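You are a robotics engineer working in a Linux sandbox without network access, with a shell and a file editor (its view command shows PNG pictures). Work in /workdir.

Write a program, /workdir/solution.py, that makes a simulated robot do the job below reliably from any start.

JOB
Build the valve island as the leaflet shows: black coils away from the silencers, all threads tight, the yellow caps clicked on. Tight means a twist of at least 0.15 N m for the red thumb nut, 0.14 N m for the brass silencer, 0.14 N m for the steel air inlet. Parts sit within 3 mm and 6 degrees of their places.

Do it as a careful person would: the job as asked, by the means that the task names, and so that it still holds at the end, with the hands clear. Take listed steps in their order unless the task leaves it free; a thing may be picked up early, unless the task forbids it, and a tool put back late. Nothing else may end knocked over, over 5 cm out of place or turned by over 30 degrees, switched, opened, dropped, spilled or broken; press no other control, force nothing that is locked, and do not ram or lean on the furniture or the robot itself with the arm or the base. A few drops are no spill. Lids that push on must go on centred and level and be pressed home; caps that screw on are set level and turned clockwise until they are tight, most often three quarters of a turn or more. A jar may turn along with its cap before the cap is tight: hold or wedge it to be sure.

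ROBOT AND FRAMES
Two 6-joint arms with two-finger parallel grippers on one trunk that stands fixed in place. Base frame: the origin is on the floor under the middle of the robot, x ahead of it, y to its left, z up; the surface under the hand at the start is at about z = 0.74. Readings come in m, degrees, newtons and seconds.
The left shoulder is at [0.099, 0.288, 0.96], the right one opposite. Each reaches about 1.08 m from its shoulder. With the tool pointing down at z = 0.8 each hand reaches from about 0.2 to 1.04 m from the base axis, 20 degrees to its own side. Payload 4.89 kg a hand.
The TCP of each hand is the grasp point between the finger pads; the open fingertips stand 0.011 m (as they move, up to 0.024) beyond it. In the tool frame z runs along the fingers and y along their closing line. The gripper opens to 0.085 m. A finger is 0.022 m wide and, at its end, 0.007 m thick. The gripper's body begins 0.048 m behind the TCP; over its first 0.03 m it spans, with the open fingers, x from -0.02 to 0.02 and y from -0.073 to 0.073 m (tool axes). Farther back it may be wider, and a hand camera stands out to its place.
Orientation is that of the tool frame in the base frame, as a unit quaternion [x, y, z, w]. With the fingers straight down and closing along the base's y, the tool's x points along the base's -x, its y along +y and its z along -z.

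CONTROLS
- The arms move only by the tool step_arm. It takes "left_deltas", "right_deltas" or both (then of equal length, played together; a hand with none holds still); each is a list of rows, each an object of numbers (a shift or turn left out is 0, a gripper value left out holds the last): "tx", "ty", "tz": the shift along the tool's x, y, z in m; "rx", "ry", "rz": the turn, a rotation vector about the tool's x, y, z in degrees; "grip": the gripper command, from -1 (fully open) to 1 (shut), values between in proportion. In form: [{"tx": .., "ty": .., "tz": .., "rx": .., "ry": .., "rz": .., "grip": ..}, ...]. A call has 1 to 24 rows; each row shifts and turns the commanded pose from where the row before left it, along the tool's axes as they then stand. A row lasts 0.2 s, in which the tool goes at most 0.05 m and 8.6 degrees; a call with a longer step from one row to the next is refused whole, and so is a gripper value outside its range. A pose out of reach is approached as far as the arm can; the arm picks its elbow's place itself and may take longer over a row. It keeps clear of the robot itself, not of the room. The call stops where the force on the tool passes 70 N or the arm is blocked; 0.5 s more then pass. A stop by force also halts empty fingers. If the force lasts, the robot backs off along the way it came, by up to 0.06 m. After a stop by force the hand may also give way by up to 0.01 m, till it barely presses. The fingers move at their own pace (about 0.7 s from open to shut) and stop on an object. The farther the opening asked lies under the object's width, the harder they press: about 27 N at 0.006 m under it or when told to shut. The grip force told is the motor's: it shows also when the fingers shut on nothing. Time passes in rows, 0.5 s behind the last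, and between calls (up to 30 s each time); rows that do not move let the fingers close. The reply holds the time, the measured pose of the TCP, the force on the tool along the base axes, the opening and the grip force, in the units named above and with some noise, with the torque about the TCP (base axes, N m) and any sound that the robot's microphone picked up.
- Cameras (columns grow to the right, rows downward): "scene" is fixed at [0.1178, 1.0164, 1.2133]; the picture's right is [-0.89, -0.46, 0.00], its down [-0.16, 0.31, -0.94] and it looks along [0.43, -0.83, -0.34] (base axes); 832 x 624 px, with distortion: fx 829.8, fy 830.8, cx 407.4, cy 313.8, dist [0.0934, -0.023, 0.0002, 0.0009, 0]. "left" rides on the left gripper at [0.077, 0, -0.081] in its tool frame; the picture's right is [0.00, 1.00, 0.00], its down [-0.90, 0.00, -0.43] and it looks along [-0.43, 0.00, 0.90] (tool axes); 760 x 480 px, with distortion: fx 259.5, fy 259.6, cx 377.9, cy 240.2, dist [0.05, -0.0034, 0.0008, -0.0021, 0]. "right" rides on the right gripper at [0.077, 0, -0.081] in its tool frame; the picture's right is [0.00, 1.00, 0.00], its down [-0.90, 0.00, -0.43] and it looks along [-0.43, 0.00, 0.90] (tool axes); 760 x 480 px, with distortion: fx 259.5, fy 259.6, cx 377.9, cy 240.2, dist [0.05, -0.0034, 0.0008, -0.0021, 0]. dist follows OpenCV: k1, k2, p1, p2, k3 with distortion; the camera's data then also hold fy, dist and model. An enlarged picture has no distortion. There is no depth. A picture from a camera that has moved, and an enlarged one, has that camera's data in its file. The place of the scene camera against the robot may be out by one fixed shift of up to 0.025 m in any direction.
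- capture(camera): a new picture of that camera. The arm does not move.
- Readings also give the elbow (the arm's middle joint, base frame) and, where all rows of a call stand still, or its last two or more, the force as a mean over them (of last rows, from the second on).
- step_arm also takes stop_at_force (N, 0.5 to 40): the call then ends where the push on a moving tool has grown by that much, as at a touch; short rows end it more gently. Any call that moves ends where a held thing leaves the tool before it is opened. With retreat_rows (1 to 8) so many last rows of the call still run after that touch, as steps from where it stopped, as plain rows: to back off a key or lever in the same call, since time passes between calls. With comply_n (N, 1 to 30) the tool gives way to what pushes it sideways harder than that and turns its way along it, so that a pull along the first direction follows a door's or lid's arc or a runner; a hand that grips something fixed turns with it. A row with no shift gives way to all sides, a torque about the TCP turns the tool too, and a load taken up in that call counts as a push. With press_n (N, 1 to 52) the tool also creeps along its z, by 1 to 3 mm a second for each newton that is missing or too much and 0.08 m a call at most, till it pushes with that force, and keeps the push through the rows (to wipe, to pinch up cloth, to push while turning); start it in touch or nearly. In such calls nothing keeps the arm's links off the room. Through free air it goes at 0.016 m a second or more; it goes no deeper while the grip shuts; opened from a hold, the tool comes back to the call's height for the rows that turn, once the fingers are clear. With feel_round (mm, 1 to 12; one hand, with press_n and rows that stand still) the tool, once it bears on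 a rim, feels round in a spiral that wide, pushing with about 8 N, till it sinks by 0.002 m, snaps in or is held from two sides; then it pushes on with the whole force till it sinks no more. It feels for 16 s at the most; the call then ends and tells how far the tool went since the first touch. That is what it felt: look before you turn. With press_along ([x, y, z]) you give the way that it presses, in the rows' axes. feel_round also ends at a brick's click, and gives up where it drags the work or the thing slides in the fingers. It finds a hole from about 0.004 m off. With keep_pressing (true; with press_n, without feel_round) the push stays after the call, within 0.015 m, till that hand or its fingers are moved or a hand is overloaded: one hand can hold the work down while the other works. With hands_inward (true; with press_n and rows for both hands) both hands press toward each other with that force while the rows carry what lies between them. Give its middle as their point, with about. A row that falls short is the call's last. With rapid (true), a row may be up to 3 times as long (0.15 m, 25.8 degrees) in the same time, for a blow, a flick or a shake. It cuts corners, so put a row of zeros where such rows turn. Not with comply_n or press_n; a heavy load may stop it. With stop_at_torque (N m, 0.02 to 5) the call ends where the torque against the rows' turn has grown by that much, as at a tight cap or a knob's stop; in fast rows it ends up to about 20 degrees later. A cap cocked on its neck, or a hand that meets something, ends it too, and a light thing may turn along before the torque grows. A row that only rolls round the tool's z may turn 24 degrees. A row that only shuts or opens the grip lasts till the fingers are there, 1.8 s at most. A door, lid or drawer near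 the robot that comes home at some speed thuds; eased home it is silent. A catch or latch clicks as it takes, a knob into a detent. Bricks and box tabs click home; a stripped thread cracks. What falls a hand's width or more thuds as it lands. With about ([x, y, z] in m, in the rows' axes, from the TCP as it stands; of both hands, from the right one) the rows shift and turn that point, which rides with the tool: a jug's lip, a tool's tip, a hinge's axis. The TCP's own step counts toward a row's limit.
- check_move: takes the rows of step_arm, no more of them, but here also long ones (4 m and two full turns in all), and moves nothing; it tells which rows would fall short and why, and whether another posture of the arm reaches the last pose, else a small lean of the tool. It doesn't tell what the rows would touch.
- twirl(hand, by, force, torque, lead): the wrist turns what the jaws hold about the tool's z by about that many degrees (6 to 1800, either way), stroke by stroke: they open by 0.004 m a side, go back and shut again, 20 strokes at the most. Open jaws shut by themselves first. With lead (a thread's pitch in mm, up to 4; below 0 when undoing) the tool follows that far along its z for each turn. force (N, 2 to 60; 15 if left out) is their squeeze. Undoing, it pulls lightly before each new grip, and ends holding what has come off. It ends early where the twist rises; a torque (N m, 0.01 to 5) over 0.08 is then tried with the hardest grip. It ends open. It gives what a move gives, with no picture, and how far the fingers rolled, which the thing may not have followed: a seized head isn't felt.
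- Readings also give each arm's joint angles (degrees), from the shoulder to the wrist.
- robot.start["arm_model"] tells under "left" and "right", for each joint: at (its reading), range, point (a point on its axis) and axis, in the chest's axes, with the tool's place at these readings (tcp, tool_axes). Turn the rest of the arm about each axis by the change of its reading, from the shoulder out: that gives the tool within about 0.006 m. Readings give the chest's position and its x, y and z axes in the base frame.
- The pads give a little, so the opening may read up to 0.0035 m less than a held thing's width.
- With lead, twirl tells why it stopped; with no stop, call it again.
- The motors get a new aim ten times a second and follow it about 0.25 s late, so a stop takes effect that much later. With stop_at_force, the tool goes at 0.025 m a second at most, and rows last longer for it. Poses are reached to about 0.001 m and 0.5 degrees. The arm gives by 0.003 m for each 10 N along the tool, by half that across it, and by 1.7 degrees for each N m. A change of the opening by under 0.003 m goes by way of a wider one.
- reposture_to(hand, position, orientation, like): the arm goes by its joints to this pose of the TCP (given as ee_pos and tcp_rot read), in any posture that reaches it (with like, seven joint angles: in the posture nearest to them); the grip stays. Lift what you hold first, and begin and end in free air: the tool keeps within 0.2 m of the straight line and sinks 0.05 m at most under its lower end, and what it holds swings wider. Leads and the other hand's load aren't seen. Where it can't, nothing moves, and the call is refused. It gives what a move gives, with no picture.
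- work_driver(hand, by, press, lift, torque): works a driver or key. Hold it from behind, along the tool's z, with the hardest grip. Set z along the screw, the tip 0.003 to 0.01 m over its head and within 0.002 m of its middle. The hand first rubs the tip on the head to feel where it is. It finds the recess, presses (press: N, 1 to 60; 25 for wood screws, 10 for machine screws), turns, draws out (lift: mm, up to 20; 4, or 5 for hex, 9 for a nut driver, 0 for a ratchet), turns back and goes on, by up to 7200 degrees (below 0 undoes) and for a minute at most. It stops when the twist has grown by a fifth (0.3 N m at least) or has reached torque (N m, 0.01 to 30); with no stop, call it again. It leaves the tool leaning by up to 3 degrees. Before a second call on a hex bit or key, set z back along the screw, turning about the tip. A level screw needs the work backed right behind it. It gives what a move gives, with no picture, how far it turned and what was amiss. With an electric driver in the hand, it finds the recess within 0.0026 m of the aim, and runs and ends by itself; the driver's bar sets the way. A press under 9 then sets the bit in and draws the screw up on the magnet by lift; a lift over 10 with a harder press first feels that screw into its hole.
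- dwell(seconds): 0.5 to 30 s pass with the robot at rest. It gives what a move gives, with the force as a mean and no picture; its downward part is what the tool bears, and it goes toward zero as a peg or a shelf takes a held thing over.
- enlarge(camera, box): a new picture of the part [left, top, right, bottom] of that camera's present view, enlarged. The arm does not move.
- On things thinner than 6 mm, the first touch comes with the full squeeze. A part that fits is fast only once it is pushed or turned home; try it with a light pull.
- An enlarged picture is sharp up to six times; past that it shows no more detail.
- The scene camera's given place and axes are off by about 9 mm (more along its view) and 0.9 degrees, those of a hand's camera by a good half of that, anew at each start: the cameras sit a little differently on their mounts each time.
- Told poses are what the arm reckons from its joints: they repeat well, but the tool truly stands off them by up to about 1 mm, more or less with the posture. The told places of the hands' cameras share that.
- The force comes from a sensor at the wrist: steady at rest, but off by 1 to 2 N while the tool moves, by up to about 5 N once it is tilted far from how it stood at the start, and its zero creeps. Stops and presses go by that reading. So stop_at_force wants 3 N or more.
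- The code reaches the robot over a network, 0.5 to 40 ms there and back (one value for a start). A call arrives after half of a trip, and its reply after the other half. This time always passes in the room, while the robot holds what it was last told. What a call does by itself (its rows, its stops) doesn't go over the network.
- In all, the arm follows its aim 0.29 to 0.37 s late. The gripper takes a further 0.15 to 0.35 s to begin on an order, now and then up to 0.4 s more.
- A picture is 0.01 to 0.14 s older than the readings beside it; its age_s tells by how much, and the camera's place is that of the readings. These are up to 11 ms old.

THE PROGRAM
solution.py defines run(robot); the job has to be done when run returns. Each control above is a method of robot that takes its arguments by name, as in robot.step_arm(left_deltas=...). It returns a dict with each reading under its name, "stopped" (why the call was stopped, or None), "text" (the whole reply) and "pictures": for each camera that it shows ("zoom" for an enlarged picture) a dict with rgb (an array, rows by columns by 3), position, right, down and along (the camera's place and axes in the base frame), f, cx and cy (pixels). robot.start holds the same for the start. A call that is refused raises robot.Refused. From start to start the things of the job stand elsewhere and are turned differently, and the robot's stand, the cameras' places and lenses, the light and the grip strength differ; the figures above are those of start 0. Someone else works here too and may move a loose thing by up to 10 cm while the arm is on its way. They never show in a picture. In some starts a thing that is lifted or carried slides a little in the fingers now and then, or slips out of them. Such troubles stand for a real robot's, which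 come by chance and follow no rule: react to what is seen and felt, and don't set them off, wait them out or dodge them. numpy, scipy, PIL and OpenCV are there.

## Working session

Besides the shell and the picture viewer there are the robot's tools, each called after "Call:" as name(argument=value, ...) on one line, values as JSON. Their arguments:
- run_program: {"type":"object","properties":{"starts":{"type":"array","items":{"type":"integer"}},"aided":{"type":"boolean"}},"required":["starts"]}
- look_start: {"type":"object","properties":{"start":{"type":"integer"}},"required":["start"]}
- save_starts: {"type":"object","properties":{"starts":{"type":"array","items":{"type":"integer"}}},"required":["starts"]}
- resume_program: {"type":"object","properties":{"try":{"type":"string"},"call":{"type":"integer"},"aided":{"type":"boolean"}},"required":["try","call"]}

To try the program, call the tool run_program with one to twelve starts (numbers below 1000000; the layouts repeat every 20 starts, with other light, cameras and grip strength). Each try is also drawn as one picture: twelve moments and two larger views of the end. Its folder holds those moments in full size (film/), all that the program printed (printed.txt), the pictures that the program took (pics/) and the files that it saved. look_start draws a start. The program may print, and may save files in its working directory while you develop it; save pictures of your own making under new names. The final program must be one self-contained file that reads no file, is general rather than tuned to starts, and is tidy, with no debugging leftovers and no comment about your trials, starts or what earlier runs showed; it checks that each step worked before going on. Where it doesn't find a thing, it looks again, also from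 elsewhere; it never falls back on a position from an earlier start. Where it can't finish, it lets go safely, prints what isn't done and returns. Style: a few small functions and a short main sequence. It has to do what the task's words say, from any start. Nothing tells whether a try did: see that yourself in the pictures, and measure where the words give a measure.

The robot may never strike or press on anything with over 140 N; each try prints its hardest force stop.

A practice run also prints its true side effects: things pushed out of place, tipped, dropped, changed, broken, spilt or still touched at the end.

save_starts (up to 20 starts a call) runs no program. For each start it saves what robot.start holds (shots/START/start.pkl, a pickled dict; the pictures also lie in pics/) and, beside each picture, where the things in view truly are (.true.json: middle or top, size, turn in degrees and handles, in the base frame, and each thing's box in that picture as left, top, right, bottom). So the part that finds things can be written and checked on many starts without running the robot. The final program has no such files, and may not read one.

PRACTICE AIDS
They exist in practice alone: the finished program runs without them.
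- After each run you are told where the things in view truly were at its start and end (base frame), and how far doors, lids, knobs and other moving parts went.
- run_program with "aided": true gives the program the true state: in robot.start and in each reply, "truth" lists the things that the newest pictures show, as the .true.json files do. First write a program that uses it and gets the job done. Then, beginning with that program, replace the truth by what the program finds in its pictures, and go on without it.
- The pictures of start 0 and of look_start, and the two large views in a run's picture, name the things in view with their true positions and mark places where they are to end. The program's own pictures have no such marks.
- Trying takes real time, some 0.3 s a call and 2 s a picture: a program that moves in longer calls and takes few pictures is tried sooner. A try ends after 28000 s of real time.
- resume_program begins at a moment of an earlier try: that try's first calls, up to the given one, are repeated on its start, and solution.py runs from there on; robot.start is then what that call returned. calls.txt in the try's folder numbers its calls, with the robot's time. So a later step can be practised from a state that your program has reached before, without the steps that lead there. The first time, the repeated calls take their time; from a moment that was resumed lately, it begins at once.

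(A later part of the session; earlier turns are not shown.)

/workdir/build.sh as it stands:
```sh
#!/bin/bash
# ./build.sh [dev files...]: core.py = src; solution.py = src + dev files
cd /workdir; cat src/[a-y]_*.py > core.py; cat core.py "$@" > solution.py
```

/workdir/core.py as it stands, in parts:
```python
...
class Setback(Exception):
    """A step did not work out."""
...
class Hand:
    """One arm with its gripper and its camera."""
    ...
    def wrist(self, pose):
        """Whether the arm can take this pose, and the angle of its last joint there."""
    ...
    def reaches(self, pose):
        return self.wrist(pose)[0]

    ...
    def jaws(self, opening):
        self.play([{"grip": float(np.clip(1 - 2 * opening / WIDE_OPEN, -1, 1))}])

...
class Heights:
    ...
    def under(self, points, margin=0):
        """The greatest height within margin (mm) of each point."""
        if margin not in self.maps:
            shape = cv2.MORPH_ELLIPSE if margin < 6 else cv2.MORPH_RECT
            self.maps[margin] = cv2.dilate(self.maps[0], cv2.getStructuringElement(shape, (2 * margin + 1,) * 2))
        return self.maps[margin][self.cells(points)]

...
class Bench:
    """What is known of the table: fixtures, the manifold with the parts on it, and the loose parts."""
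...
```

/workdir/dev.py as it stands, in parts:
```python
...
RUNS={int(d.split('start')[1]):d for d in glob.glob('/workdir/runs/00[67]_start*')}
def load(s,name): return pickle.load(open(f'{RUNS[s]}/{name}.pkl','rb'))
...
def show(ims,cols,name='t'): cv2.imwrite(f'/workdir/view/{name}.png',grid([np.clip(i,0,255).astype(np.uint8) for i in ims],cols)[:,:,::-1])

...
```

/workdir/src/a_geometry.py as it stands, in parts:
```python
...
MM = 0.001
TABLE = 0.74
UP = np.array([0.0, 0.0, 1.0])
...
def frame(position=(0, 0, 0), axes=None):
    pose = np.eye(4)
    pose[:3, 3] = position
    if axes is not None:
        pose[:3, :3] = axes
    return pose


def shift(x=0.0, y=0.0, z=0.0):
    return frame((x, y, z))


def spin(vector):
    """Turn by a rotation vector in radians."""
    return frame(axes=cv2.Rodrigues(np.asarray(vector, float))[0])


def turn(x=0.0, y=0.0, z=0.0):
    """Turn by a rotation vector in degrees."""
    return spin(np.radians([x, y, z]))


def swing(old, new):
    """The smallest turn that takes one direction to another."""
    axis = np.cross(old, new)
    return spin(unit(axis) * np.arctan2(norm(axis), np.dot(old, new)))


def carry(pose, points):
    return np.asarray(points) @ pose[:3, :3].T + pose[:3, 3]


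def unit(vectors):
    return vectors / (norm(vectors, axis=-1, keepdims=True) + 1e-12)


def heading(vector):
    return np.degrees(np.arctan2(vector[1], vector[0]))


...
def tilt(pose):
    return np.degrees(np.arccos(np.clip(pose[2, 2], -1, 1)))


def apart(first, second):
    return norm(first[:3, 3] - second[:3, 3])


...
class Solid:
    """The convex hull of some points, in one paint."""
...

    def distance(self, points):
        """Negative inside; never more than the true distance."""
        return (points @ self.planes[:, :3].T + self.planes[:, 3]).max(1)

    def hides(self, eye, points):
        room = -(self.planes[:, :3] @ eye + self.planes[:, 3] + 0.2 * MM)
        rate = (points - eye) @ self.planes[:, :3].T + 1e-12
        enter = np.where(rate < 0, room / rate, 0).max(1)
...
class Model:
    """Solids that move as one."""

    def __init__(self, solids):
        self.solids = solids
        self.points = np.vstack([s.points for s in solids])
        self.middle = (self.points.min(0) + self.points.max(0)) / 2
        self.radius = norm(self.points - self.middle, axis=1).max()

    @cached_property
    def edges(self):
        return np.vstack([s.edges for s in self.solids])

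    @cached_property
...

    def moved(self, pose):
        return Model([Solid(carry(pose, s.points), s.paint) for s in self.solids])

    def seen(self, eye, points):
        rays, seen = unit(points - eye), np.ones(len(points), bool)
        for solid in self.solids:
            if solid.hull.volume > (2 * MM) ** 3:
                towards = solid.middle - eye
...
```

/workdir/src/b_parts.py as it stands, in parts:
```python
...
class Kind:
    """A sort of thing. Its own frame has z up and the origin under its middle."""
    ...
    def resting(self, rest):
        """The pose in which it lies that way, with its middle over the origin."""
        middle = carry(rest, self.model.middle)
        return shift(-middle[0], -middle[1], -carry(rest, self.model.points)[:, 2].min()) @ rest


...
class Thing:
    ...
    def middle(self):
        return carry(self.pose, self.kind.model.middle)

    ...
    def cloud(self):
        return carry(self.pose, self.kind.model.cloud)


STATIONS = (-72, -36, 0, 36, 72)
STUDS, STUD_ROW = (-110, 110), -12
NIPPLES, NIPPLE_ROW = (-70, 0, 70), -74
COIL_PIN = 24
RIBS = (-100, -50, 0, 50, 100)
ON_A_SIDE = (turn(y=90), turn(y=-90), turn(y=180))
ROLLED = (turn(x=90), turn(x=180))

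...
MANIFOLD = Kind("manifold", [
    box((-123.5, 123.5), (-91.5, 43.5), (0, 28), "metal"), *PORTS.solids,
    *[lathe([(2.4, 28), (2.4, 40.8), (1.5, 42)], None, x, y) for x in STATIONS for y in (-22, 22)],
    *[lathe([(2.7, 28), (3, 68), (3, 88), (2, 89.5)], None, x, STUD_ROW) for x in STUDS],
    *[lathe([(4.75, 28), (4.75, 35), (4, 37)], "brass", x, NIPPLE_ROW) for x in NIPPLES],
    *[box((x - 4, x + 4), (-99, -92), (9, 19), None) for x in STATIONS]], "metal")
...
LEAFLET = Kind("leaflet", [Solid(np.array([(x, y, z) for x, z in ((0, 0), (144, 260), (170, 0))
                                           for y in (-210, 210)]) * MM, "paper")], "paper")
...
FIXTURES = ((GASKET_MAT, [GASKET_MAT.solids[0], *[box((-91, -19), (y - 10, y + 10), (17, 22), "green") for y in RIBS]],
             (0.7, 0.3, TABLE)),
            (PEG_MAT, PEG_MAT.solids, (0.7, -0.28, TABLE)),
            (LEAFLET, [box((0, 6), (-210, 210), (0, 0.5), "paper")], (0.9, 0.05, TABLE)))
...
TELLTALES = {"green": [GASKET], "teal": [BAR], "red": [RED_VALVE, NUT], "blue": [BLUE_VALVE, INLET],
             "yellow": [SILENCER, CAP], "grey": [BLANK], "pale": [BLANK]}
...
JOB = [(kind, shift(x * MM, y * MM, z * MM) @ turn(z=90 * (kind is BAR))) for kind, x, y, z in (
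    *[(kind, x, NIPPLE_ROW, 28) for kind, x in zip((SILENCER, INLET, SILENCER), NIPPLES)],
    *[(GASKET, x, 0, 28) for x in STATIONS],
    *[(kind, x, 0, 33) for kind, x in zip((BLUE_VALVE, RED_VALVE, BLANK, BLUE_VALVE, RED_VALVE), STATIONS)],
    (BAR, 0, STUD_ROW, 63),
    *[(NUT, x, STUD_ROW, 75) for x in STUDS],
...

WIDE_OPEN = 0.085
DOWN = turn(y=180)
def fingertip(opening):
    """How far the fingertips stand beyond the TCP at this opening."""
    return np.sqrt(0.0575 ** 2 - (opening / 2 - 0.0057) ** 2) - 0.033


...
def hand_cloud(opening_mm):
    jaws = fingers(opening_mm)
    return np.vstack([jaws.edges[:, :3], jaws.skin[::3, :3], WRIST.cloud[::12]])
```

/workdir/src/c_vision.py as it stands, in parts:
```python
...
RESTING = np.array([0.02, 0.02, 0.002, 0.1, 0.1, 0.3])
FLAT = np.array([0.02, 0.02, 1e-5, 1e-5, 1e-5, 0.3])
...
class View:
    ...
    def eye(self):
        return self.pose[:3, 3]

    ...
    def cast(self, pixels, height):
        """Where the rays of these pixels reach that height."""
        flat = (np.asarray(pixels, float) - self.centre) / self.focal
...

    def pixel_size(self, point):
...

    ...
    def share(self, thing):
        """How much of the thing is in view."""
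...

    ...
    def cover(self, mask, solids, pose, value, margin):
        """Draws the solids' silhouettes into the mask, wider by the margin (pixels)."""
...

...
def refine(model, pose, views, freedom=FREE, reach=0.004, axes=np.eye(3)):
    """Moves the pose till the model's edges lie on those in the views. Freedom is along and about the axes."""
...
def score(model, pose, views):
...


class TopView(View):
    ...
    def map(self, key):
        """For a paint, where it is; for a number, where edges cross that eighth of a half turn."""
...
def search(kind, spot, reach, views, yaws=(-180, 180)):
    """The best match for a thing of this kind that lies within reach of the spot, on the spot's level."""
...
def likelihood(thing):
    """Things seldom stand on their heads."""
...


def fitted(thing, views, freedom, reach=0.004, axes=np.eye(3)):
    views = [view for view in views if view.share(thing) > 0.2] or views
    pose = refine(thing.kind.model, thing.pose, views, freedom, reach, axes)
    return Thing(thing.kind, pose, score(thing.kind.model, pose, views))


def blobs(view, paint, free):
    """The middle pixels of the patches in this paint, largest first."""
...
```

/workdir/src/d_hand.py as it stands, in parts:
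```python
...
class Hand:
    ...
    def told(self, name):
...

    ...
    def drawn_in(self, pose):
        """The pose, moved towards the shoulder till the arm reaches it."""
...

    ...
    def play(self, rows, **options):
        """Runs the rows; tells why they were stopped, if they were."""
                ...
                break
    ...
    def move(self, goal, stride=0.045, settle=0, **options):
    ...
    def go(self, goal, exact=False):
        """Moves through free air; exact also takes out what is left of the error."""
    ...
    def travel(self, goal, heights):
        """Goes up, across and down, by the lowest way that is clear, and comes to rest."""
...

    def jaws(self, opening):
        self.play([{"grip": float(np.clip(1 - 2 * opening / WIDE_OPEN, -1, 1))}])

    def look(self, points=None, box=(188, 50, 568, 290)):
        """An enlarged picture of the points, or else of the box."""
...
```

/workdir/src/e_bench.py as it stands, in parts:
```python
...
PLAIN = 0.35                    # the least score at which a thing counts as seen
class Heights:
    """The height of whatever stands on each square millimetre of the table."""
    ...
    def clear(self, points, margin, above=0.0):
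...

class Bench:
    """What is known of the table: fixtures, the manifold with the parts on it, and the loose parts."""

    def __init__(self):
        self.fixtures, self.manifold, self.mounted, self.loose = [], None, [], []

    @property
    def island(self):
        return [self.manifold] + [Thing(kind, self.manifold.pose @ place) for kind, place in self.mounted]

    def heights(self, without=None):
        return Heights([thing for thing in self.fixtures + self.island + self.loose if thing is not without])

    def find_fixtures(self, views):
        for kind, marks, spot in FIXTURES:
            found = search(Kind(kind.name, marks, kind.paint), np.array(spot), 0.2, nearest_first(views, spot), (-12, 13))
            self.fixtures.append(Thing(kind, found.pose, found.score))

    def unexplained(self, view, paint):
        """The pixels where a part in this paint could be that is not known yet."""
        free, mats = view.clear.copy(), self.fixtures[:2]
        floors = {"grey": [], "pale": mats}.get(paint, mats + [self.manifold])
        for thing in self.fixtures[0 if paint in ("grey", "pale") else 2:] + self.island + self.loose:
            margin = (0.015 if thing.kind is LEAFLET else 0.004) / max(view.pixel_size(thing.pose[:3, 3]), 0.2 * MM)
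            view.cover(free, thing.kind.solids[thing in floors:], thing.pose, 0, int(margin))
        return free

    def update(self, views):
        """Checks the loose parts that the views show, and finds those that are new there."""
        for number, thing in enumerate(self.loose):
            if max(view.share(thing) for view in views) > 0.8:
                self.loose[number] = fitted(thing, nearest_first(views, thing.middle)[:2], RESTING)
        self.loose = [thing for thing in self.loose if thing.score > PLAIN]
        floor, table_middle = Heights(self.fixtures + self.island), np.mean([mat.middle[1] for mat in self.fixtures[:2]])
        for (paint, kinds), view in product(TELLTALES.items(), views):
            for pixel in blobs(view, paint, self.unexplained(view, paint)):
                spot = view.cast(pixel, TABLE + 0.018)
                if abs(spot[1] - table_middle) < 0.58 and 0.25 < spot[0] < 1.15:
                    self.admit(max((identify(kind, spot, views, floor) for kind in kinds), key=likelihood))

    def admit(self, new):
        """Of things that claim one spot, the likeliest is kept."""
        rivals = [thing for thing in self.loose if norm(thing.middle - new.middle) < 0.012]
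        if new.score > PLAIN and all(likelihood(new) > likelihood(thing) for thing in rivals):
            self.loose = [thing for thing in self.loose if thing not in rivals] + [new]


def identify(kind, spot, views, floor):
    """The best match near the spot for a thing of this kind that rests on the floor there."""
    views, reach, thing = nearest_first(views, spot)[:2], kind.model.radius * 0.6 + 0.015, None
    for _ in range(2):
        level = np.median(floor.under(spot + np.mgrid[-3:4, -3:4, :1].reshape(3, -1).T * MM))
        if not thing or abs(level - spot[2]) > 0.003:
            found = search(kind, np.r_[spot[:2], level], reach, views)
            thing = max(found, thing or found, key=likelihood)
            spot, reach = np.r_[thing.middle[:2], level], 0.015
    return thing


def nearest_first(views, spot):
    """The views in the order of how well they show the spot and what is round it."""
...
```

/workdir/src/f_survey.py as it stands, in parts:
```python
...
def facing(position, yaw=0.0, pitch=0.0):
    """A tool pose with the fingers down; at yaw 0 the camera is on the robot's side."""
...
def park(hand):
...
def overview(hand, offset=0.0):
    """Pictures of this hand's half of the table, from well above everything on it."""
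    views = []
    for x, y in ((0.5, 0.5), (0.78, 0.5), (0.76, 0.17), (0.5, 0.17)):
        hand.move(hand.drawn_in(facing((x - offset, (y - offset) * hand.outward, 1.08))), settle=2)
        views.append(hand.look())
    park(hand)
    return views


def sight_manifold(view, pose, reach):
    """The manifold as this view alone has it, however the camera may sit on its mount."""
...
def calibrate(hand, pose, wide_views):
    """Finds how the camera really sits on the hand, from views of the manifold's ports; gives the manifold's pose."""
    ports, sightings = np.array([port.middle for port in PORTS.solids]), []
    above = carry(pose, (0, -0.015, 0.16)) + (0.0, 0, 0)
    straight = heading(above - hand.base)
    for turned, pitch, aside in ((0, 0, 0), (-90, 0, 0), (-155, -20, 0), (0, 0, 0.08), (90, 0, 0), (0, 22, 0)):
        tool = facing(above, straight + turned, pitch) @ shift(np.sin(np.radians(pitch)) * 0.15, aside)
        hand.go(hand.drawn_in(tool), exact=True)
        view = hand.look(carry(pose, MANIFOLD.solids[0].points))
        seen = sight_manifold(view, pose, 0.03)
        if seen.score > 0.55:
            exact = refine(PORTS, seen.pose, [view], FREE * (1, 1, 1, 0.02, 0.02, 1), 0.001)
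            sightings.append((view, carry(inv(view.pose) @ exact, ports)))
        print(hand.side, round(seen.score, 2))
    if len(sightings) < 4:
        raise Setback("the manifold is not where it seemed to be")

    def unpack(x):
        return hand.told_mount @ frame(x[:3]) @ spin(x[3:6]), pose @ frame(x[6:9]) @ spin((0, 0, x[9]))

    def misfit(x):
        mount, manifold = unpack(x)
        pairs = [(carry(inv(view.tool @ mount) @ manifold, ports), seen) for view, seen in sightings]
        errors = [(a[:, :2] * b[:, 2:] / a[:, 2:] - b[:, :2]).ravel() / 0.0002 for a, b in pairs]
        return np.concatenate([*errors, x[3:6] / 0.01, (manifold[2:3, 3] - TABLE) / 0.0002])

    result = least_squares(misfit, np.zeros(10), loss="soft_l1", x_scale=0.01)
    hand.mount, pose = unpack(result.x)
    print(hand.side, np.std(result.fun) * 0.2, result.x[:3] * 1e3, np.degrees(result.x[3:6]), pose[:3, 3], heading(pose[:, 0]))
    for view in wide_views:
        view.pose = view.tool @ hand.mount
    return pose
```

View /workdir/start0/pics/000_scene.png

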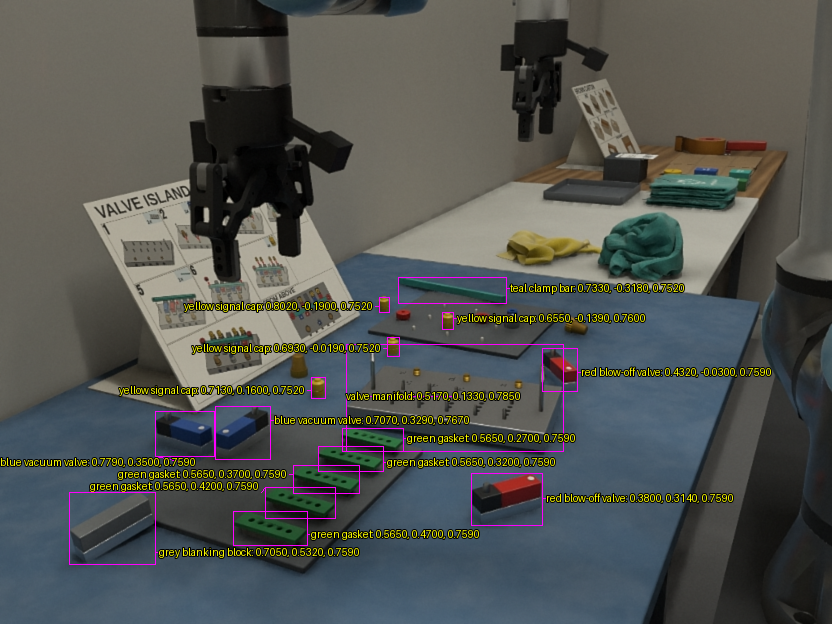

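```bash
cd /workdir; cat t1.py; ls view runs; cat shots/5/pics/000_scene.true.json | head -c 3500
```

```text
from dev import *
from core import *
import time,sys
def mk(pic,gain=None):
    C=np.column_stack([pic['right'],pic['down'],pic['along']]); C=Rot.from_matrix(C).as_matrix()
    rgb=cv2.GaussianBlur(pic['rgb'].astype(np.float32),(0,0),0.8)
    px=rgb[::4,::4].reshape(-1,3)+1; blue=px[(px[:,2]>1.25*px[:,0])&(px[:,2]<1.9*px[:,0])]
    rgb*=np.float32(np.array([0.83,1,1.187])/np.median(blue/blue[:,1:2],0))
    told=frame(pic['tcp'][0],C)
    v=View(rgb,np.full(rgb.shape[:2],255,np.uint8),told@MOUNT,pic['f'],(pic['cx'],pic['cy'])); v.told=told
    v.cover(v.clear,fingers(85).solids,frame(*pic['tcp']),0,6)
    return v
MOUNT=frame(np.array([[0,1,0],[-0.903,0,-0.43],[-0.43,0,0.903]])@[0.077,0,-0.081])
def calib(s,side,man,ims=None):
    ov=[mk(load(s,f'o_{side}{i}')) for i in range(4)]
    cs=[mk(load(s,f'c_{side}{i}')) for i in range(4)]
    cs+=[v for v in ov if v.shows(carry(man,PORTS.points[::48])).all()]
    obs=[]; D=np.array([s.middle for s in PORTS.solids])
    for v in cs:
        y=heading(man[:,0])
        t=search(MANIFOLD,carry(man,MANIFOLD.model.middle*[1,1,0]),0.03,[v],(y-4,y+4))
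        T=refine(MANIFOLD.model,t.pose,[v],np.array([.02,.02,.02,.02,.02,.3]),0.005)
        T=refine(PORTS,T,[v],np.array([.02,.02,.02,.02,.02,.3]),0.0015)
        obs.append((v,v.project(carry(T,D)),v.shows(carry(T,D)),score(MANIFOLD.model,T,[v])))
        if ims is not None: ims.append(overlay(v,[(MANIFOLD.model,T)]))
    def un(x): return MOUNT@frame(x[:3])@spin(x[3:6]), man@frame(x[6:9])@spin([0,0,x[9]])
    def res(x):
        m,T=un(x); out=[]
        for v,uv,ok,_ in obs:
            v.pose=v.told@m; out.append(((v.project(carry(T,D))-uv)*v.pixel_size(T[:3,3]))[ok].ravel()/0.0002)
        return np.concatenate(out+[x[3:6]/0.004,x[8:9]/0.0003])
    r=least_squares(res,np.zeros(10),loss='soft_l1',x_scale=0.01)
    m,T=un(r.x)
    for v in ov: v.pose=v.told@m
    return m,T,ov,r,[o[3] for o in obs]
if __name__=='__main__':
  out={}
  for s in sorted(RUNS):
    t0=time.time()
    tm=[t for t in truth(s) if 'manifold' in t['name']][0]; Tm=frame(tm['centre'][:2]+[0.74])@turn(z=tm['yaw'])@shift(0,0.026)
    best=[]
    for side,sg in (('left',1),('right',-1)):
        ov=[mk(load(s,f'o_{side}{i}')) for i in (3,2,0,1)]
        best.append(search(MANIFOLD,np.array([0.65,sg*0.1,0.74]),0.25,ov))
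    man=max(best,key=lambda t:t.score)
    o=f'{s} {best[0].score:.2f} {best[1].score:.2f} err {apart(man.pose,Tm)*1e3:.0f} {angle_between(man.pose,Tm):.0f} t={time.time()-t0:.1f}'
    for side in ('left','right'):
        ims=[]
        m,T,ov,r,sc=calib(s,side,man.pose,ims); out[s,side]=(m,T)
        o+=f' | {np.round((inv(Tm)@T)[:3,3]*1e3,1)} {heading((inv(Tm)@T)[:,0]):.2f} rms {np.std(r.fun)*0.2:.2f} min {min(sc):.2f}'
    print(o,f'{time.time()-t0:.1f}')
  pickle.dump(out,open('calibs.pkl','wb')); show(ims[:4],2)
runs:
002_start1
003_start1
004_start1
005_start1
006_start0
006_start11
006_start4
006_start5
007_start10
007_start12
007_start13
007_start14
007_start16
007_start17
007_start2
007_start3
007_start6
007_start7
007_start8
007_start9
008_start7
009_start5
010_start5
011_start5

view:
found0.pkl
found10.pkl
found11.pkl
found12.pkl
found13.pkl
found14.pkl
found16.pkl
found17.pkl
found2.pkl
found3.pkl
found4.pkl
found5.pkl
found6.pkl
found7.pkl
found8.pkl
found9.pkl
leaf.png
m0.png
m1.png
m2.png
m3.png
m4.png
t.png
t2.png
ta.png
tb.png
{"time_s": 0.0, "things": [{"name": "valve manifold", "centre": [0.62, 0.04, 0.785], "size": [0.25, 0.142, 0.09], "yaw": 81.0, "tilt": 0, "foot_top_z": [0.74, 0.83], "box": [381, 311, 575, 439]}, {"name": "green gasket", "centre": [0.665, 0.42, 0.759], "size": [0.02, 0.072, 0.005], "yaw": -90.0, "tilt": 0, "foot_top_z": [0.757, 0.762], "box": [230, 490, 310, 526]}, {"name": "blue vacuum valve", "centre": [0.506, 0.382, 0.759], "size": [0.02, 0.072, 0.039], "yaw": -4.0, "tilt": 0, "foot_top_z": [0.74, 0.779], "box": [420, 502, 483, 582]}, {"name": "green gasket", "centre": [0.665, 0.37, 0.759], "size": [0.02, 0.072, 0.005], "yaw": -90.0, "tilt": 0, "foot_top_z": [0.757, 0.762], "box": [265, 467, 341, 499]}, {"name": "red blow-off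 valve", "centre": [0.845, 0.316, 0.765], "size": [0.02, 0.072, 0.039], "yaw": 77.0, "tilt": 9, "foot_top_z": [0.74, 0.791], "box": [168, 403, 226, 444]}, {"name": "green gasket", "centre": [0.665, 0.32, 0.759], "size": [0.02, 0.072, 0.005], "yaw": -90.0, "tilt": 0, "foot_top_z": [0.757, 0.762], "box": [296, 447, 369, 476]}, {"name": "grey blanking block", "centre": [0.56, 0.401, 0.755], "size": [0.02, 0.072, 0.03], "yaw": -179.0, "tilt": 0, "foot_top_z": [0.74, 0.77], "box": [353, 495, 414, 574]}, {"name": "green gasket", "centre": [0.665, 0.27, 0.759], "size": [0.02, 0.072, 0.005], "yaw": -90.0, "tilt": 0, "foot_top_z": [0.757, 0.762], "box": [325, 429, 393, 455]}, {"name": "blue vacuum valve", "centre": [0.811, 0.161, 0.75], "size": [0.02, 0.072, 0.039], "yaw": -60.0, "tilt": 90, "foot_top_z": [0.74, 0.76], "box": [271, 376, 330, 409]}, {"name": "green gasket", "centre": [0.665, 0.22, 0.759], "size": [0.02, 0.072, 0.005], "yaw": -90.0, "tilt": 0, "foot_top_z": [0.757, 0.762], "box": [350, 413, 415, 436]}, {"name": "red blow-off valve", "centre": [0.848, 0.478, 0.759], "size": [0.02, 0.072, 0.039], "yaw": -144.0, "tilt": 0, "foot_top_z": [0.74, 0.779], "box": [41, 454, 91, 529]}, {"name": "teal clamp bar", "centre": [0.595, -0.245, 0.753], "size": [0.24, 0.014, 0.012], "yaw": 3.0, "tilt": 3, "foot_top_z": [0.74, 0.766], "box": [492, 313, 644, 351]}, {"name": "yellow signal cap", "centre": [0.632, -0.298, 0.76], "size": [0.018, 0.018, 0.025], "yaw": -74.0, "tilt": 0, "foot_top_z": [0.748, 0.773], "box": [547, 307, 558, 324]}, {"name": "yellow signal cap", "centre": [0.808, 0.106, 0.752], "size": [0.018, 0.018, 0.025], "yaw": 99.0, "tilt": 0, "foot_top_z": [0.74, 0.765], "box": [323, 366, 338, 387]}, {"name": "yellow signal cap", "centre": [0.613, -0.132, 0.76], "size":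 [0.018, 0.018, 0.025], "yaw": -61.0, "tilt": 0, "foot_top_z": [0.748, 0.773], "box": [524, 336, 537, 352]}, {"name": "yellow signal cap", "centre": [0.87, -0.037, 0.752], "size": [0.018, 0.018, 0.025], "yaw": 74.0, "tilt": 0, "foot_top_z": [0.74, 0.765], "box": [342, 331, 354, 349]}]}
```

```bash
cd /workdir; python - <<'E'
import re
p='src/a_geometry.py'; s=open(p).read()
s=s.replace('''    """Solids that move as one."""

    def __init__(self, solids):
        self.solids = solids
''','''    """Solids that move as one; screens are other solids that may hide them."""

    def __init__(self, solids, screens=()):
        self.solids, self.screens = solids, screens
''')
s=s.replace('''    def moved(self, pose):
        return Model([Solid(carry(pose, s.points), s.paint) for s in self.solids])

    def seen(self, eye, points):
        rays, seen = unit(points - eye), np.ones(len(points), bool)
        for solid in self.solids:
''','''    def distance(self, points):
        return np.min([solid.distance(points) for solid in self.solids], axis=0)

    def seen(self, eye, points):
        rays, seen = unit(points - eye), np.ones(len(points), bool)
        for solid in (*self.solids, *self.screens):
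''')
open(p,'w').write(s)

p='src/b_parts.py'; s=open(p).read()
s=s.replace('''        return carry(self.pose, self.kind.model.cloud)
''','''        return carry(self.pose, self.kind.model.cloud)

    def contains(self, point):
        return self.kind.model.distance(carry(inv(self.pose), [point]))[0] < 0.003

    def among(self, others):
        """Its model, screened by the other things."""
        return Model(self.kind.solids, [Solid(carry(inv(self.pose) @ other.pose, solid.points), None)
                                        for other in others for solid in other.kind.solids if solid.paint])
''')
open(p,'w').write(s)

p='src/e_bench.py'; s=open(p).read()
a=s.index('class Bench:'); b=s.index('def identify(')
s=s[:a]+'''class Bench:
    """What is known of the table: fixtures, the manifold with the parts on it, and the loose parts."""

    def __init__(self):
        self.fixtures, self.manifold, self.mounted, self.sighted = [], None, [], []

    @property
    def island(self):
        return [self.manifold] + [Thing(kind, self.manifold.pose @ place) for kind, place in self.mounted]

    def lacking(self, kind):
        """How many parts of this kind are still to be mounted."""
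        return sum(other is kind for other, _ in JOB) - sum(other is kind for other, _ in self.mounted)

    @property
    def loose(self):
        """Of the things sighted, the likeliest, as many as there can be."""
        ranked = sorted(self.sighted, key=likelihood, reverse=True)
        return [thing for number, thing in enumerate(ranked)
                if sum(other.kind is thing.kind for other in ranked[:number]) < self.lacking(thing.kind)]

    def heights(self, without=None):
        return Heights([thing for thing in self.fixtures + self.island + self.loose if thing is not without])

    def find_fixtures(self, views):
        for kind, marks, spot in FIXTURES:
            found = search(Kind(kind.name, marks, kind.paint), np.array(spot), 0.2, nearest_first(views, spot), (-12, 13))
            self.fixtures.append(Thing(kind, found.pose, found.score))

    def unexplained(self, view, paint):
        """The pixels where a part in this paint could be that is not known yet."""
        free, mats = view.clear.copy(), self.fixtures[:2]
        floors = {"grey": [], "pale": mats}.get(paint, mats + [self.manifold])
        for thing in self.fixtures[0 if paint in ("grey", "pale") else 2:] + self.island + self.sighted:
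            margin = (0.015 if thing.kind is LEAFLET else 0.004) / max(view.pixel_size(thing.pose[:3, 3]), 0.2 * MM)
            view.cover(free, thing.kind.solids[thing in floors:], thing.pose, 0, int(margin))
        return free

    def update(self, views):
        """Finds afresh the loose parts that the views show."""
        shown = [thing for thing in self.sighted if max(view.share(thing) for view in views) > 0.8]
        self.sighted = [thing for thing in self.sighted if thing not in shown]
        floor, table_middle = Heights(self.fixtures + self.island), np.mean([mat.middle[1] for mat in self.fixtures[:2]])
        for (paint, kinds), view in product(TELLTALES.items(), views):
            kinds = [kind for kind in kinds if self.lacking(kind)]
            for pixel in blobs(view, paint, self.unexplained(view, paint)) if kinds else ():
                spot = view.cast(pixel, TABLE + 0.018)
                if abs(spot[1] - table_middle) < 0.58 and 0.25 < spot[0] < 1.15:
                    self.admit(max((identify(kind, spot, views, floor) for kind in kinds), key=likelihood))
        for thing in shown:
            self.admit(fitted(thing, nearest_first(views, thing.middle)[:2], RESTING))

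    def admit(self, new):
        """Of things that claim one spot, the likeliest is kept."""
        rivals = [thing for thing in self.sighted if thing.contains(new.middle) or new.contains(thing.middle)]
        if new.score > PLAIN and all(likelihood(new) > likelihood(thing) for thing in rivals):
            self.sighted = [thing for thing in self.sighted if thing not in rivals] + [new]


'''+s[b:]
open(p,'w').write(s)
E
cat > src/g_grips.py <<'E'


# ---------------------------------------------------------------- choosing a grip

@dataclass
class Plan:
    """How a hand takes a thing and where it brings it."""
    hand: Hand
    thing: Thing
    grip: np.ndarray            # the tool's pose in the thing's frame
    width: int                  # of the thing between the jaws, in mm
    opening: int                # of the jaws on their way down, in mm
    goal: np.ndarray            # the thing's pose at the end
    final: bool                 # the goal is its place on the island, not a free spot on the way


def straight_grips(kind):
    """Grips along the thing's own z, each with its width and a cost."""
    ranks = list(dict.fromkeys(hold[1:] for hold in kind.holds))
    for (yaw, width, y, z), side in product(kind.holds, (90, 270)):
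        tips = shift(0, y * MM, z * MM) @ turn(z=yaw + side) @ DOWN
        yield tips @ shift(z=-fingertip(width * MM)), width, ranks.index((width, y, z))


def slanting_grips(thing):
    """Grips that slant about the level line between the jaws, the deepest and most upright first."""
    kind, grips = thing.kind, []
    for (yaw, width), side in product(dict.fromkeys(hold[:2] for hold in kind.holds), (90, 270)):
        core = shift(z=kind.core * MM) @ turn(z=yaw + side) @ DOWN
        if abs((thing.pose @ core)[2, 1]) < 0.25:
            for slant, depth, aside in product(range(-145, 146, 10), (8, 5, 2), (0, 3, -3, 6, -6)):
                grip = core @ turn(y=slant) @ shift(aside * MM, 0, depth * MM - fingertip(width * MM))
                lean = 180 - tilt(thing.pose @ grip)
                if lean < 60:
                    grips.append((lean / 20 - depth + abs(aside) / 4, grip, width))
    return [(grip, width) for _, grip, width in sorted(grips, key=lambda entry: entry[0])]


def trued(thing):
    """A round thing's pose, spun so that its y is level."""
    if thing.kind.repeat:
        return thing.pose
    return frame(thing.pose[:3, 3]) @ turn(z=heading(thing.pose[:, 2])) @ turn(y=tilt(thing.pose))


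def backed(tool, distance):
    """The tool pose raised without a shift along the line between the jaws."""
    return frame(unit(UP - tool[2, 1] * tool[:3, 1]) * distance) @ tool


def has_room(hand, tool, openings, heights, margin):
    return (hand.reaches(tool) and hand.reaches(backed(tool, 0.04))
            and all(heights.clear(carry(tool, hand_cloud(opening)), margin) for opening in openings))


def way_in(hand, tool, width, heights):
    """The opening with which the jaws get round a thing there, and a cost for how tight that is."""
    for cost, (spare, margin) in enumerate(((14, 8), (12, 4), (8, 2), (5, 1))):
        opening = min(width + spare, 85)
        if has_room(hand, tool, (opening, width), heights, margin):
            return opening, cost
    return None, None


def goal_for(hand, kind, grip, width, place, heights):
    """The place, in that of its equal turns that suits the arm best."""
    goals = [place @ turn(z=yaw) for yaw in range(0, 360, kind.repeat or 15)]
    for give, goal in product((0, 2, 4), sorted(goals, key=lambda goal: abs(hand.wrist(goal @ grip)[1]))):
        if has_room(hand, goal @ grip, (width + 5,), heights, 2):
            return goal


def direct_plan(hands, things, place, bench):
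    """The best way to take one of the things straight to the place."""
    plans, island = [], Heights(bench.fixtures + bench.island)
    for thing in things:
        heights, pose = bench.heights(without=thing), trued(thing)
        for hand, (grip, width, rank) in product(hands, straight_grips(thing.kind)):
            tool = pose @ grip
            opening, tight = way_in(hand, tool, width, heights) if tilt(tool) > 145 else (None, None)
            if opening:
                cost = (rank + 1.5 * tight + abs(hand.wrist(tool)[1]) / 120 + 2 * apart(tool, hand.pose)
                        + (180 - tilt(tool)) / 10)
                plans.append((cost, Plan(hand, thing, inv(thing.pose) @ tool, width, opening, None, True), grip))
    for _, plan, grip in sorted(plans, key=lambda entry: entry[0]):
        goal = goal_for(plan.hand, plan.thing.kind, grip, plan.width, place, island)
        if goal is not None:
            plan.goal = goal @ grip @ inv(plan.grip)
            return plan
E
sed -n 1,200p runs/011_start5/calls.txt | head -20
```

```text
1 1.5 s step_arm
2 3.9 s step_arm
3 4.7 s step_arm
4 7.5 s step_arm
5 9.9 s step_arm
6 11.2 s step_arm
7 12.4 s step_arm
8 12.4 s enlarge
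9 15.3 s step_arm
10 16.5 s step_arm
11 17.7 s step_arm
12 17.7 s enlarge
13 22.4 s step_arm
14 23.6 s step_arm
15 24.8 s step_arm
16 24.8 s enlarge
17 27.7 s step_arm
18 28.9 s step_arm
19 30.1 s step_arm
20 30.2 s enlarge
```

```bash
cd /workdir; python - <<'E'
p='src/c_vision.py'; s=open(p).read()
s=s.replace('''    pose = refine(thing.kind.model, thing.pose, views, freedom, reach, axes)
    return Thing(thing.kind, pose, score(thing.kind.model, pose, views))
''','''    model = model or thing.kind.model
    pose = refine(model, thing.pose, views, freedom, reach, axes)
    if not thing.kind.repeat:       # of a round thing's equal poses, the one with a level y
        pose = frame(pose[:3, 3]) @ turn(z=heading(pose[:, 2])) @ turn(y=tilt(pose))
    return Thing(thing.kind, pose, score(model, pose, views))
''').replace("def fitted(thing, views, freedom, reach=0.004, axes=np.eye(3)):","def fitted(thing, views, freedom, reach=0.004, axes=np.eye(3), model=None):")
open(p,'w').write(s)
E
cat > src/g_grips.py <<'E'


# ---------------------------------------------------------------- choosing a grip

@dataclass
class Plan:
    """How a hand takes a thing and where it brings it."""
    hand: Hand
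    thing: Thing
    grip: np.ndarray            # the tool's pose in the thing's frame
    width: int                  # of the thing between the jaws, in mm
    opening: int                # of the jaws on their way down, in mm
    goal: np.ndarray = None     # the thing's pose at the end
    final: bool = True          # the goal is its place on the island, not a free spot on the way


def straight_grips(kind):
    """Grips along the thing's own z, or nearly so for the sake of reach, each with its width and its rank."""
    ranks = list(dict.fromkeys(hold[1:] for hold in kind.holds))
    for (yaw, width, y, z), side, slant in product(kind.holds, (90, 270), (0, 4, -4)):
        tips = shift(0, y * MM, (z + abs(slant) / 4) * MM) @ turn(z=yaw + side) @ DOWN @ turn(y=slant)
        yield tips @ shift(z=-fingertip(width * MM)), width, ranks.index((width, y, z)) + 3 * abs(slant)


def slanting_grips(thing):
    """Grips that slant about a level line between the jaws, each with its width and its slant; firmest first."""
    kind, grips = thing.kind, []
    for (yaw, width), side in product(dict.fromkeys(hold[:2] for hold in kind.holds), (90, 270)):
        core = shift(z=kind.core * MM) @ turn(z=yaw + side) @ DOWN
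        for slant, depth, aside in product(range(-145, 146, 10), (8, 5, 2), (0, 3, -3, 6, -6)):
            grip = core @ turn(y=slant) @ shift(aside * MM, 0, depth * MM - fingertip(width * MM))
            tool = thing.pose @ grip
            if abs(tool[2, 1]) < 0.25 and tilt(tool) > 120:
                grips.append((-tilt(tool) / 15 - depth + abs(aside) / 4 + 20 * abs(tool[2, 1]), grip, width, slant))
    return [entry[1:] for entry in sorted(grips, key=lambda entry: entry[0])]


def backed(tool, distance):
    """The tool pose raised without a shift along the line between the jaws."""
    return frame(unit(UP - tool[2, 1] * tool[:3, 1]) * distance) @ tool


def has_room(hand, tool, openings, heights, margin):
    return (hand.reaches(tool) and hand.reaches(backed(tool, 0.04))
            and all(heights.clear(carry(tool, hand_cloud(opening)), margin) for opening in openings))


def way_in(hand, tool, width, heights):
    """The opening with which the jaws get round a thing there, and how tight that is; None if they do not."""
    for tight, (spare, margin) in enumerate(((14, 8), (12, 4), (8, 2), (5, 1))):
        opening = min(width + spare, 85)
        if has_room(hand, tool, (width, opening), heights, margin):
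            return opening, tight
    return None, None


def goal_for(plan, place, step, heights):
    """The place, turned about its z by that multiple of step which suits the arm best; None if there is no room."""
    goals = sorted((place @ turn(z=yaw) for yaw in range(0, 360, step)),
                   key=lambda goal: abs(plan.hand.wrist(goal @ plan.grip)[1]))
    return next((goal for goal in goals
                 if has_room(plan.hand, goal @ plan.grip, (plan.width, plan.width + 6), heights, 2)), None)


def direct_plan(hands, things, place, bench):
    """The best way to take one of the things straight to the place."""
    plans, island = [], Heights(bench.fixtures + bench.island)
    for thing in things:
        heights = bench.heights(without=thing)
        for hand, (grip, width, rank) in product(hands, straight_grips(thing.kind)):
            tool = thing.pose @ grip
            opening, tight = way_in(hand, tool, width, heights) if tilt(tool) > 150 else (None, None)
            if opening:
                cost = rank + 1.5 * tight + abs(hand.wrist(tool)[1]) / 120 + 2 * apart(tool, hand.pose) - tilt(tool) / 10
                plans.append((cost, Plan(hand, thing, grip, width, opening)))
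    for _, plan in sorted(plans, key=lambda entry: entry[0]):
        plan.goal = goal_for(plan, place, plan.thing.kind.repeat or 15, island)
        if plan.goal is not None:
            return plan


def free_spots(heights, near):
    """Bare spots of the table within easy reach, the nearest first."""
    spots = np.array(list(product(np.arange(0.42, 0.72, 0.02), np.arange(-0.4, 0.41, 0.02), [TABLE])))
    spots = spots[heights.under(spots, 55) < TABLE + MM]
    return spots[np.argsort(norm(spots - near, axis=1))]


def staging_plan(hands, things, place, bench):
    """A way to set one of the things on a free spot: upright if that can be, else lying handier than it does."""
    for tipped, thing in product((0, 90, -90), things):
        heights, kind = bench.heights(without=thing), thing.kind
        spots = free_spots(heights, np.array([0.55, place[1, 3], TABLE]))[:60:10]
        for (grip, width, slant), hand in product(slanting_grips(thing), hands):
            rest = spin(grip[:3, 1] * np.radians(tipped))
            steady = np.ptp(carry(rest, kind.model.points)[:, 2]) < 0.04 and tilt(rest @ grip) > 120
            opening, _ = way_in(hand, thing.pose @ grip, width, heights) if steady else (None, None)
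            plan = Plan(hand, thing, grip, width, opening, final=False)
            for spot, yaw in product(spots, range(0, 360, 30)) if opening else ():
                plan.goal = frame(spot) @ turn(z=yaw) @ kind.resting(rest)
                if has_room(hand, shift(z=MM) @ plan.goal @ grip, (width, min(width + 14, 85)), heights, 8):
                    return plan


def best_plan(hands, things, place, bench):
    plan = direct_plan(hands, things, place, bench) or staging_plan(hands, things, place, bench)
    if not plan:
        raise Setback("no grip with room for the hand")
    return plan
E
./build.sh; cat > t7.py <<'E'
from t1 import *
import sys
K={k.name:k for ks in TELLTALES.values() for k in ks}; K.update({f[0].name:f[0] for f in FIXTURES})
class Fake:
    def __init__(s,st): s.start=pickle.load(open(f'/workdir/shots/{st}/start.pkl','rb'))
cal=pickle.load(open('/workdir/calibs.pkl','rb'))
def setup(s):
    F=[Thing(K[n],p,sc) for n,p,sc in pickle.load(open(f'view/found{s}.pkl','rb'))]
    for t in F:
        if not t.kind.repeat: t.pose=frame(t.pose[:3, 3]) @ turn(z=heading(t.pose[:, 2])) @ turn(y=tilt(t.pose))
    b=Bench(); b.manifold=Thing(MANIFOLD,cal[s,'left'][1]); b.fixtures=F[-3:]; b.sighted=F[:-3]
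    r=Fake(s); return b,[Hand(r,'left'),Hand(r,'right')]
if __name__=='__main__':
  for s in (map(int,sys.argv[1:]) if len(sys.argv)>1 else sorted(RUNS)):
    b,hands=setup(s); t0=time.time(); o=f'{s}: '
    for kind,place in JOB:
        for n in range(4):
            things=[t for t in b.loose if t.kind is kind]
            if not things: o+=f'[{kind.name} MISSING] '; break
            try: p=best_plan(hands,things,b.manifold.pose@place,b)
            except Setback as e: o+=f'[{kind.name} NOPLAN {things[0].middle.round(3)} t{tilt(things[0].pose):.0f} h{heading(things[0].pose[:,2]):.0f}] '; b.sighted.remove(things[0]); break
            b.sighted.remove(p.thing)
            sl=180-tilt(p.grip)
            if p.final:
                o+=p.hand.side[0].upper()+(f'({kind.name[:3]} w{p.width})' if kind.entry==9 and kind.repeat and p.width<70 else '')+(f'(sp{p.opening-p.width})' if p.opening-p.width<12 else '')+(f'(sl{sl:.0f})' if sl>1 else '')+' '; break
            o+=f'<{p.hand.side[0]} {kind.name} t{tilt(p.thing.pose):.0f} lean{180-tilt(p.thing.pose@p.grip):.0f}>{180-tilt(p.goal@p.grip):.0f} t{tilt(p.goal):.0f} sp{p.opening-p.width}> '
            b.sighted.append(Thing(kind,p.goal,0.9))
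        b.mounted.append((kind,place))
    print(o,f'{time.time()-t0:.0f}s',flush=True)
E
timeout 560 python t7.py 5 0 3 4
```

```text
5: L R L L L(sp8) L(sp8) L(sp8) R(sp8) L L L <l blue valve t88 lean33>55 t0 sp13> R L R R R R L L R  7s
0: L R <l silencer t93 lean38>55 t0 sp14> R L L L L(sp8) L(sp8) L R L L L(sl4) R R R R L R R  6s
3: L R R L L L L L(sp8) R L L L <l red valve t2 lean3>5 t0 sp12> R R L(sl4) R R R L R  6s
4: R R R L L(sp8) L(sp8) L(sp8) L(sp8) L R L L <l red valve t89 lean34>55 t0 sp13> R R R <r thumb nut t25 lean10>15 t0 sp8> R R R R <r signal cap t90 lean35>55 t0 sp14> R  5s
```

```bash
cd /workdir; python - <<'E'
p='src/f_survey.py'; s=open(p).read()
s=s.replace('''    for x, y in ((0.5, 0.5), (0.78, 0.5), (0.76, 0.17), (0.5, 0.17)):''','''    for x, y in ((0.42, 0.5), (0.6, 0.5), (0.78, 0.5), (0.76, 0.17), (0.6, 0.17), (0.42, 0.17)):''')
s=s.replace('''        print(hand.side, round(seen.score, 2))
''','').replace('''    print(hand.side, np.std(result.fun) * 0.2, result.x[:3] * 1e3, np.degrees(result.x[3:6]), pose[:3, 3], heading(pose[:, 0]))
''','').replace("carry(pose, (0, -0.015, 0.16)) + (0.0, 0, 0)","carry(pose, (0, -0.015, 0.16))")
s+='''

def find_manifold(hand, guess):
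    """The manifold near the guess, from a view that shows all of it."""
    above = carry(guess, MANIFOLD.model.middle) + (-0.03, 0, 0.26)
    hand.go(hand.drawn_in(facing(above, heading(above - hand.base))), exact=True)
    found = sight_manifold(hand.look(box=(140, 0, 620, 300)), guess, 0.1)
    return Thing(MANIFOLD, frame(found.pose[:3, 3] * (1, 1, 0) + UP * TABLE) @ turn(z=heading(found.pose[:, 0])), found.score)


def survey(hands):
    """Looks the table over and calibrates the cameras on the manifold."""
    bench = Bench()
    for hand in hands:
        park(hand)
    views = {hand: overview(hand) for hand in hands}
    spots = {hand: np.array([0.65, 0.1 * hand.outward, TABLE]) for hand in hands}
    bench.manifold = max((search(MANIFOLD, spot, 0.25, nearest_first(views[hand], spot)) for hand, spot in spots.items()),
                         key=lambda thing: thing.score)
    for hand in hands:
        bench.manifold.pose = calibrate(hand, find_manifold(hand, bench.manifold.pose).pose, views[hand])
        park(hand)
    views = sum(views.values(), [])
    bench.find_fixtures(views)
    bench.update(views)
    return bench
'''
open(p,'w').write(s)
p='src/d_hand.py'; s=open(p).read()
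s=s.replace('''    def jaws(self, opening):
        self.play([{"grip": float(np.clip(1 - 2 * opening / WIDE_OPEN, -1, 1))}])
''','''    def jaws(self, opening_mm):
        self.play([{"grip": 1 - 2 * opening_mm / WIDE_OPEN}])
''')
open(p,'w').write(s)
p='src/b_parts.py'; s=open(p).read()
s=s.replace("WIDE_OPEN = 0.085","WIDE_OPEN = 85")
open(p,'w').write(s)
E
sed -i 's/, 85)/, WIDE_OPEN)/' src/g_grips.py
cat > src/h_steps.py <<'E'


# ---------------------------------------------------------------- taking and bringing

IN_HAND = np.array([0.004, 0.0003, 0.002, 0.01, 0.15, 0.01])      # along and about the tool's axes


def around(point, half, below=0.02, above=0.02):
    return point + np.array(list(product((-half, half), (-half, half), (-below, above))))


def inspect(hand, bench, thing, yaw):
    """Finds afresh what lies at and round the thing, from two pictures a little apart."""
    heights, radius = bench.heights(), thing.kind.model.radius
    hand.jaws(WIDE_OPEN)
    for rise, turned in product((0.09, 0.13, 0.17), (0, 45, -45, 90, -90, 180)):
        stand = hand.drawn_in(facing(thing.middle + UP * (rise + radius / 2), yaw + turned))
        stands = [stand @ shift(y=np.copysign(0.07, (hand.base - stand[:3, 3]) @ stand[:3, 1])), stand]
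        if all(hand.reaches(stand) and heights.clear(carry(stand, hand.cloud), 15, 0.02) for stand in stands):
            views = []
            for stand in stands:
                hand.travel(stand, heights)
                views.append(hand.look(around(thing.middle, radius + 0.035)))
            return bench.update(views[::-1])
    raise Setback(f"no clear view of the {thing.kind.name}")


def take(plan, bench):
    hand, tool = plan.hand, plan.thing.pose @ plan.grip
    hand.jaws(plan.opening)
    hand.travel(backed(tool, 0.04), bench.heights())
    if hand.move(tool, 0.003, settle=1, stop_at_force=6):
        raise Setback(f"the fingers met something beside the {plan.thing.kind.name}")
    hand.jaws(0)
    if not -4 < hand.told("opening") / MM - plan.width < 2:
        raise Setback(f"the jaws missed the {plan.thing.kind.name}")
    bench.sighted.remove(plan.thing)
    hand.load = Thing(plan.thing.kind, inv(plan.grip))
    hand.go(backed(tool, 0.04))


def aim(hand, bench, goal):
    """Sees the load and the island in one picture; gives the tool pose that brings the load to the goal."""
    kind, place = hand.load.kind, inv(bench.manifold.pose) @ goal
    load = Thing(kind, hand.pose @ hand.load.pose)
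    view = hand.look(np.vstack([load.cloud, carry(goal, kind.model.points), around(goal[:3, 3], 0.04, 0.01, 0)]))
    load = fitted(load, [view], IN_HAND, 0.004, view.tool[:3, :3])
    island = bench.island
    seen = fitted(bench.manifold, [view], FLAT, 0.002, model=bench.manifold.among(island[1:] + [load]))
    print('aim', kind.name, round(load.score, 2), round(seen.score, 2), 'load moved', (inv(view.tool) @ load.pose - hand.load.pose)[:3, 3] * 1e3,
          np.degrees((inv(view.tool) @ load.pose)[:3, 2]), 'island', (seen.pose - bench.manifold.pose)[:3, 3] * 1e3, heading(seen.pose[:, 0]) - heading(bench.manifold.pose[:, 0]))
    hand.load, bench.manifold = Thing(kind, inv(view.tool) @ load.pose), seen
    goal = seen.pose @ place
    if not kind.repeat:
        goal[:3, :3] = (swing(load.pose[:3, 2], goal[:3, 2]) @ load.pose)[:3, :3]
    return goal @ inv(hand.load.pose)
E
cat > hook.py <<'E'


import pickle as _pk, time as _time
np.set_printoptions(precision=2, suppress=True, linewidth=170)
_look, _n = Hand.look, [0]
def _saving(self, *a, **k):
    v = _look(self, *a, **k); v.n = _n[0]; _n[0] += 1
    _pk.dump(dict(jpg=cv2.imencode('.jpg', v.rgb.clip(0,255).round().astype(np.uint8), [1, 98, cv2.IMWRITE_JPEG_SAMPLING_FACTOR, cv2.IMWRITE_JPEG_SAMPLING_FACTOR_444])[1], clear=cv2.imencode('.png', v.clear)[1], pose=v.pose, focal=v.focal, centre=v.centre, tool=v.tool, side=self.side, mount=self.mount, opening=self.told('opening'), clock=self.reading['clock'],
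        load=self.load and (self.load.kind.name, self.load.pose), bench=_B and _dump_bench(_B[0])), open(f'v{v.n:03d}.pkl', 'wb'))
    return v
Hand.look = _saving
_B = []
_binit = Bench.__init__
def _bi(self): _binit(self); _B[:] = [self]
Bench.__init__ = _bi
_K = {k.name: k for k in [MANIFOLD, *(f[0] for f in FIXTURES), *(k for k, _ in JOB)]}
def _dump_bench(b):
    d = lambda ts: [(t.kind.name, t.pose, t.score) for t in ts if t]
    return dict(fixtures=d(b.fixtures), manifold=d([b.manifold]), sighted=d(b.sighted), mounted=[(k.name, p) for k, p in b.mounted])
def _load_bench(d):
    b = Bench(); l = lambda ts: [Thing(_K[n], p, s) for n, p, s in ts]
    b.fixtures, b.manifold, b.sighted, b.mounted = l(d['fixtures']), l(d['manifold'])[0], l(d['sighted']), [(_K[n], p) for n, p in d['mounted']]
    return b
class Counting:
    def __init__(s, robot, n=0): s._r, s.n, s.start, s.Refused = robot, n, robot.start, robot.Refused; s.log = open('log.txt', 'w')
    def __getattr__(s, name):
        def call(**k):
            s.n += 1; r = getattr(s._r, name)(**k)
            side = k.get('hand') or ('left' if 'left_deltas' in k else 'right')
            if name != 'enlarge':
                rows = k.get(side + '_deltas', [])
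                o = {a: b for a, b in k.items() if 'deltas' not in a}
                s.log.write(f"{s.n} {r['clock']:.1f} {side[0]} {name} n={len(rows)} {o} pos {np.array(r[side + '_ee_pos']) * 1e3} F {r[side + '_ft_force']} M {r[side + '_moment']} open {r[side + '_opening'] * 1e3:.1f} {r['stopped']} | {' '.join(l for l in r['text'].splitlines() if not l.startswith(('left', 'right', 'clock', 'chest')))[:400]}\n")
            else: s.log.write(f'{s.n} picture v{_n[0]:03d}\n')
            s.log.flush()
            return r
        return call
def checkpoint(hands, bench, note=''):
    n = hands[0].robot.n
    _pk.dump(dict(n=n, bench=_dump_bench(bench), hands=[{k: (v and (v.kind.name, v.pose) if k == 'load' else {a: b for a, b in v.items() if a != 'pictures'} if k == 'reading' else v) for k, v in vars(h).items() if k != 'robot'} for h in hands]), open(f'cp{n}.pkl', 'wb'))
    print(f'== cp{n} t={hands[0].reading["clock"]:.0f} {note}', flush=True)
def restore(robot, path):
    d = _pk.load(open(path, 'rb')); robot = Counting(robot, d['n']); hands = []
    for h in d['hands']:
        hand = Hand.__new__(Hand); vars(hand).update(h); hand.robot = robot; hand.load = h['load'] and Thing(_K[h['load'][0]], h['load'][1]); hands.append(hand)
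    return hands, _load_bench(d['bench'])
def listing(bench):
    print(' | '.join(f'{t.kind.name} {t.middle * 1e3} t{tilt(t.pose):.0f} {t.score:.2f}' for t in bench.sighted), flush=True)
E
cat > exp2.py <<'E'

def run(robot):
    robot = Counting(robot)
    hands = [Hand(robot, 'left'), Hand(robot, 'right')]
    bench = survey(hands); listing(bench); checkpoint(hands, bench, 'survey')
    kind, place = JOB[0]
    plan = best_plan(hands, [t for t in bench.loose if t.kind is kind], bench.manifold.pose @ place, bench)
    hand = plan.hand
    inspect(hand, bench, plan.thing, heading((plan.thing.pose @ plan.grip)[:, 1]) - 90); listing(bench)
    thing = min((t for t in bench.loose if t.kind is kind), key=lambda t: norm(t.middle - plan.thing.middle))
    plan = best_plan([hand], [thing], bench.manifold.pose @ place, bench)
    take(plan, bench)
    hand.travel(backed(plan.goal @ plan.grip, kind.entry * MM + 0.02), bench.heights())
    tool = aim(hand, bench, plan.goal)
    hand.go(backed(tool, kind.entry * MM + 0.004), exact=True)
    checkpoint(hands, bench, 'hover'); _pk.dump(tool, open('tool.pkl', 'wb')); print(tool[:3, 3] * 1e3)
    aim(hand, bench, plan.goal)
    for i in range(14):
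        if hand.play([{'tz': 0.001}, {}], stop_at_force=8) or hand.told('ft_force')[2] > 6: break
    hand.look(around(tool[:3, 3], 0.03, 0.04, 0.02))
E
./build.sh hook.py exp2.py; python -c "import solution"
```

```text
(no output)
```

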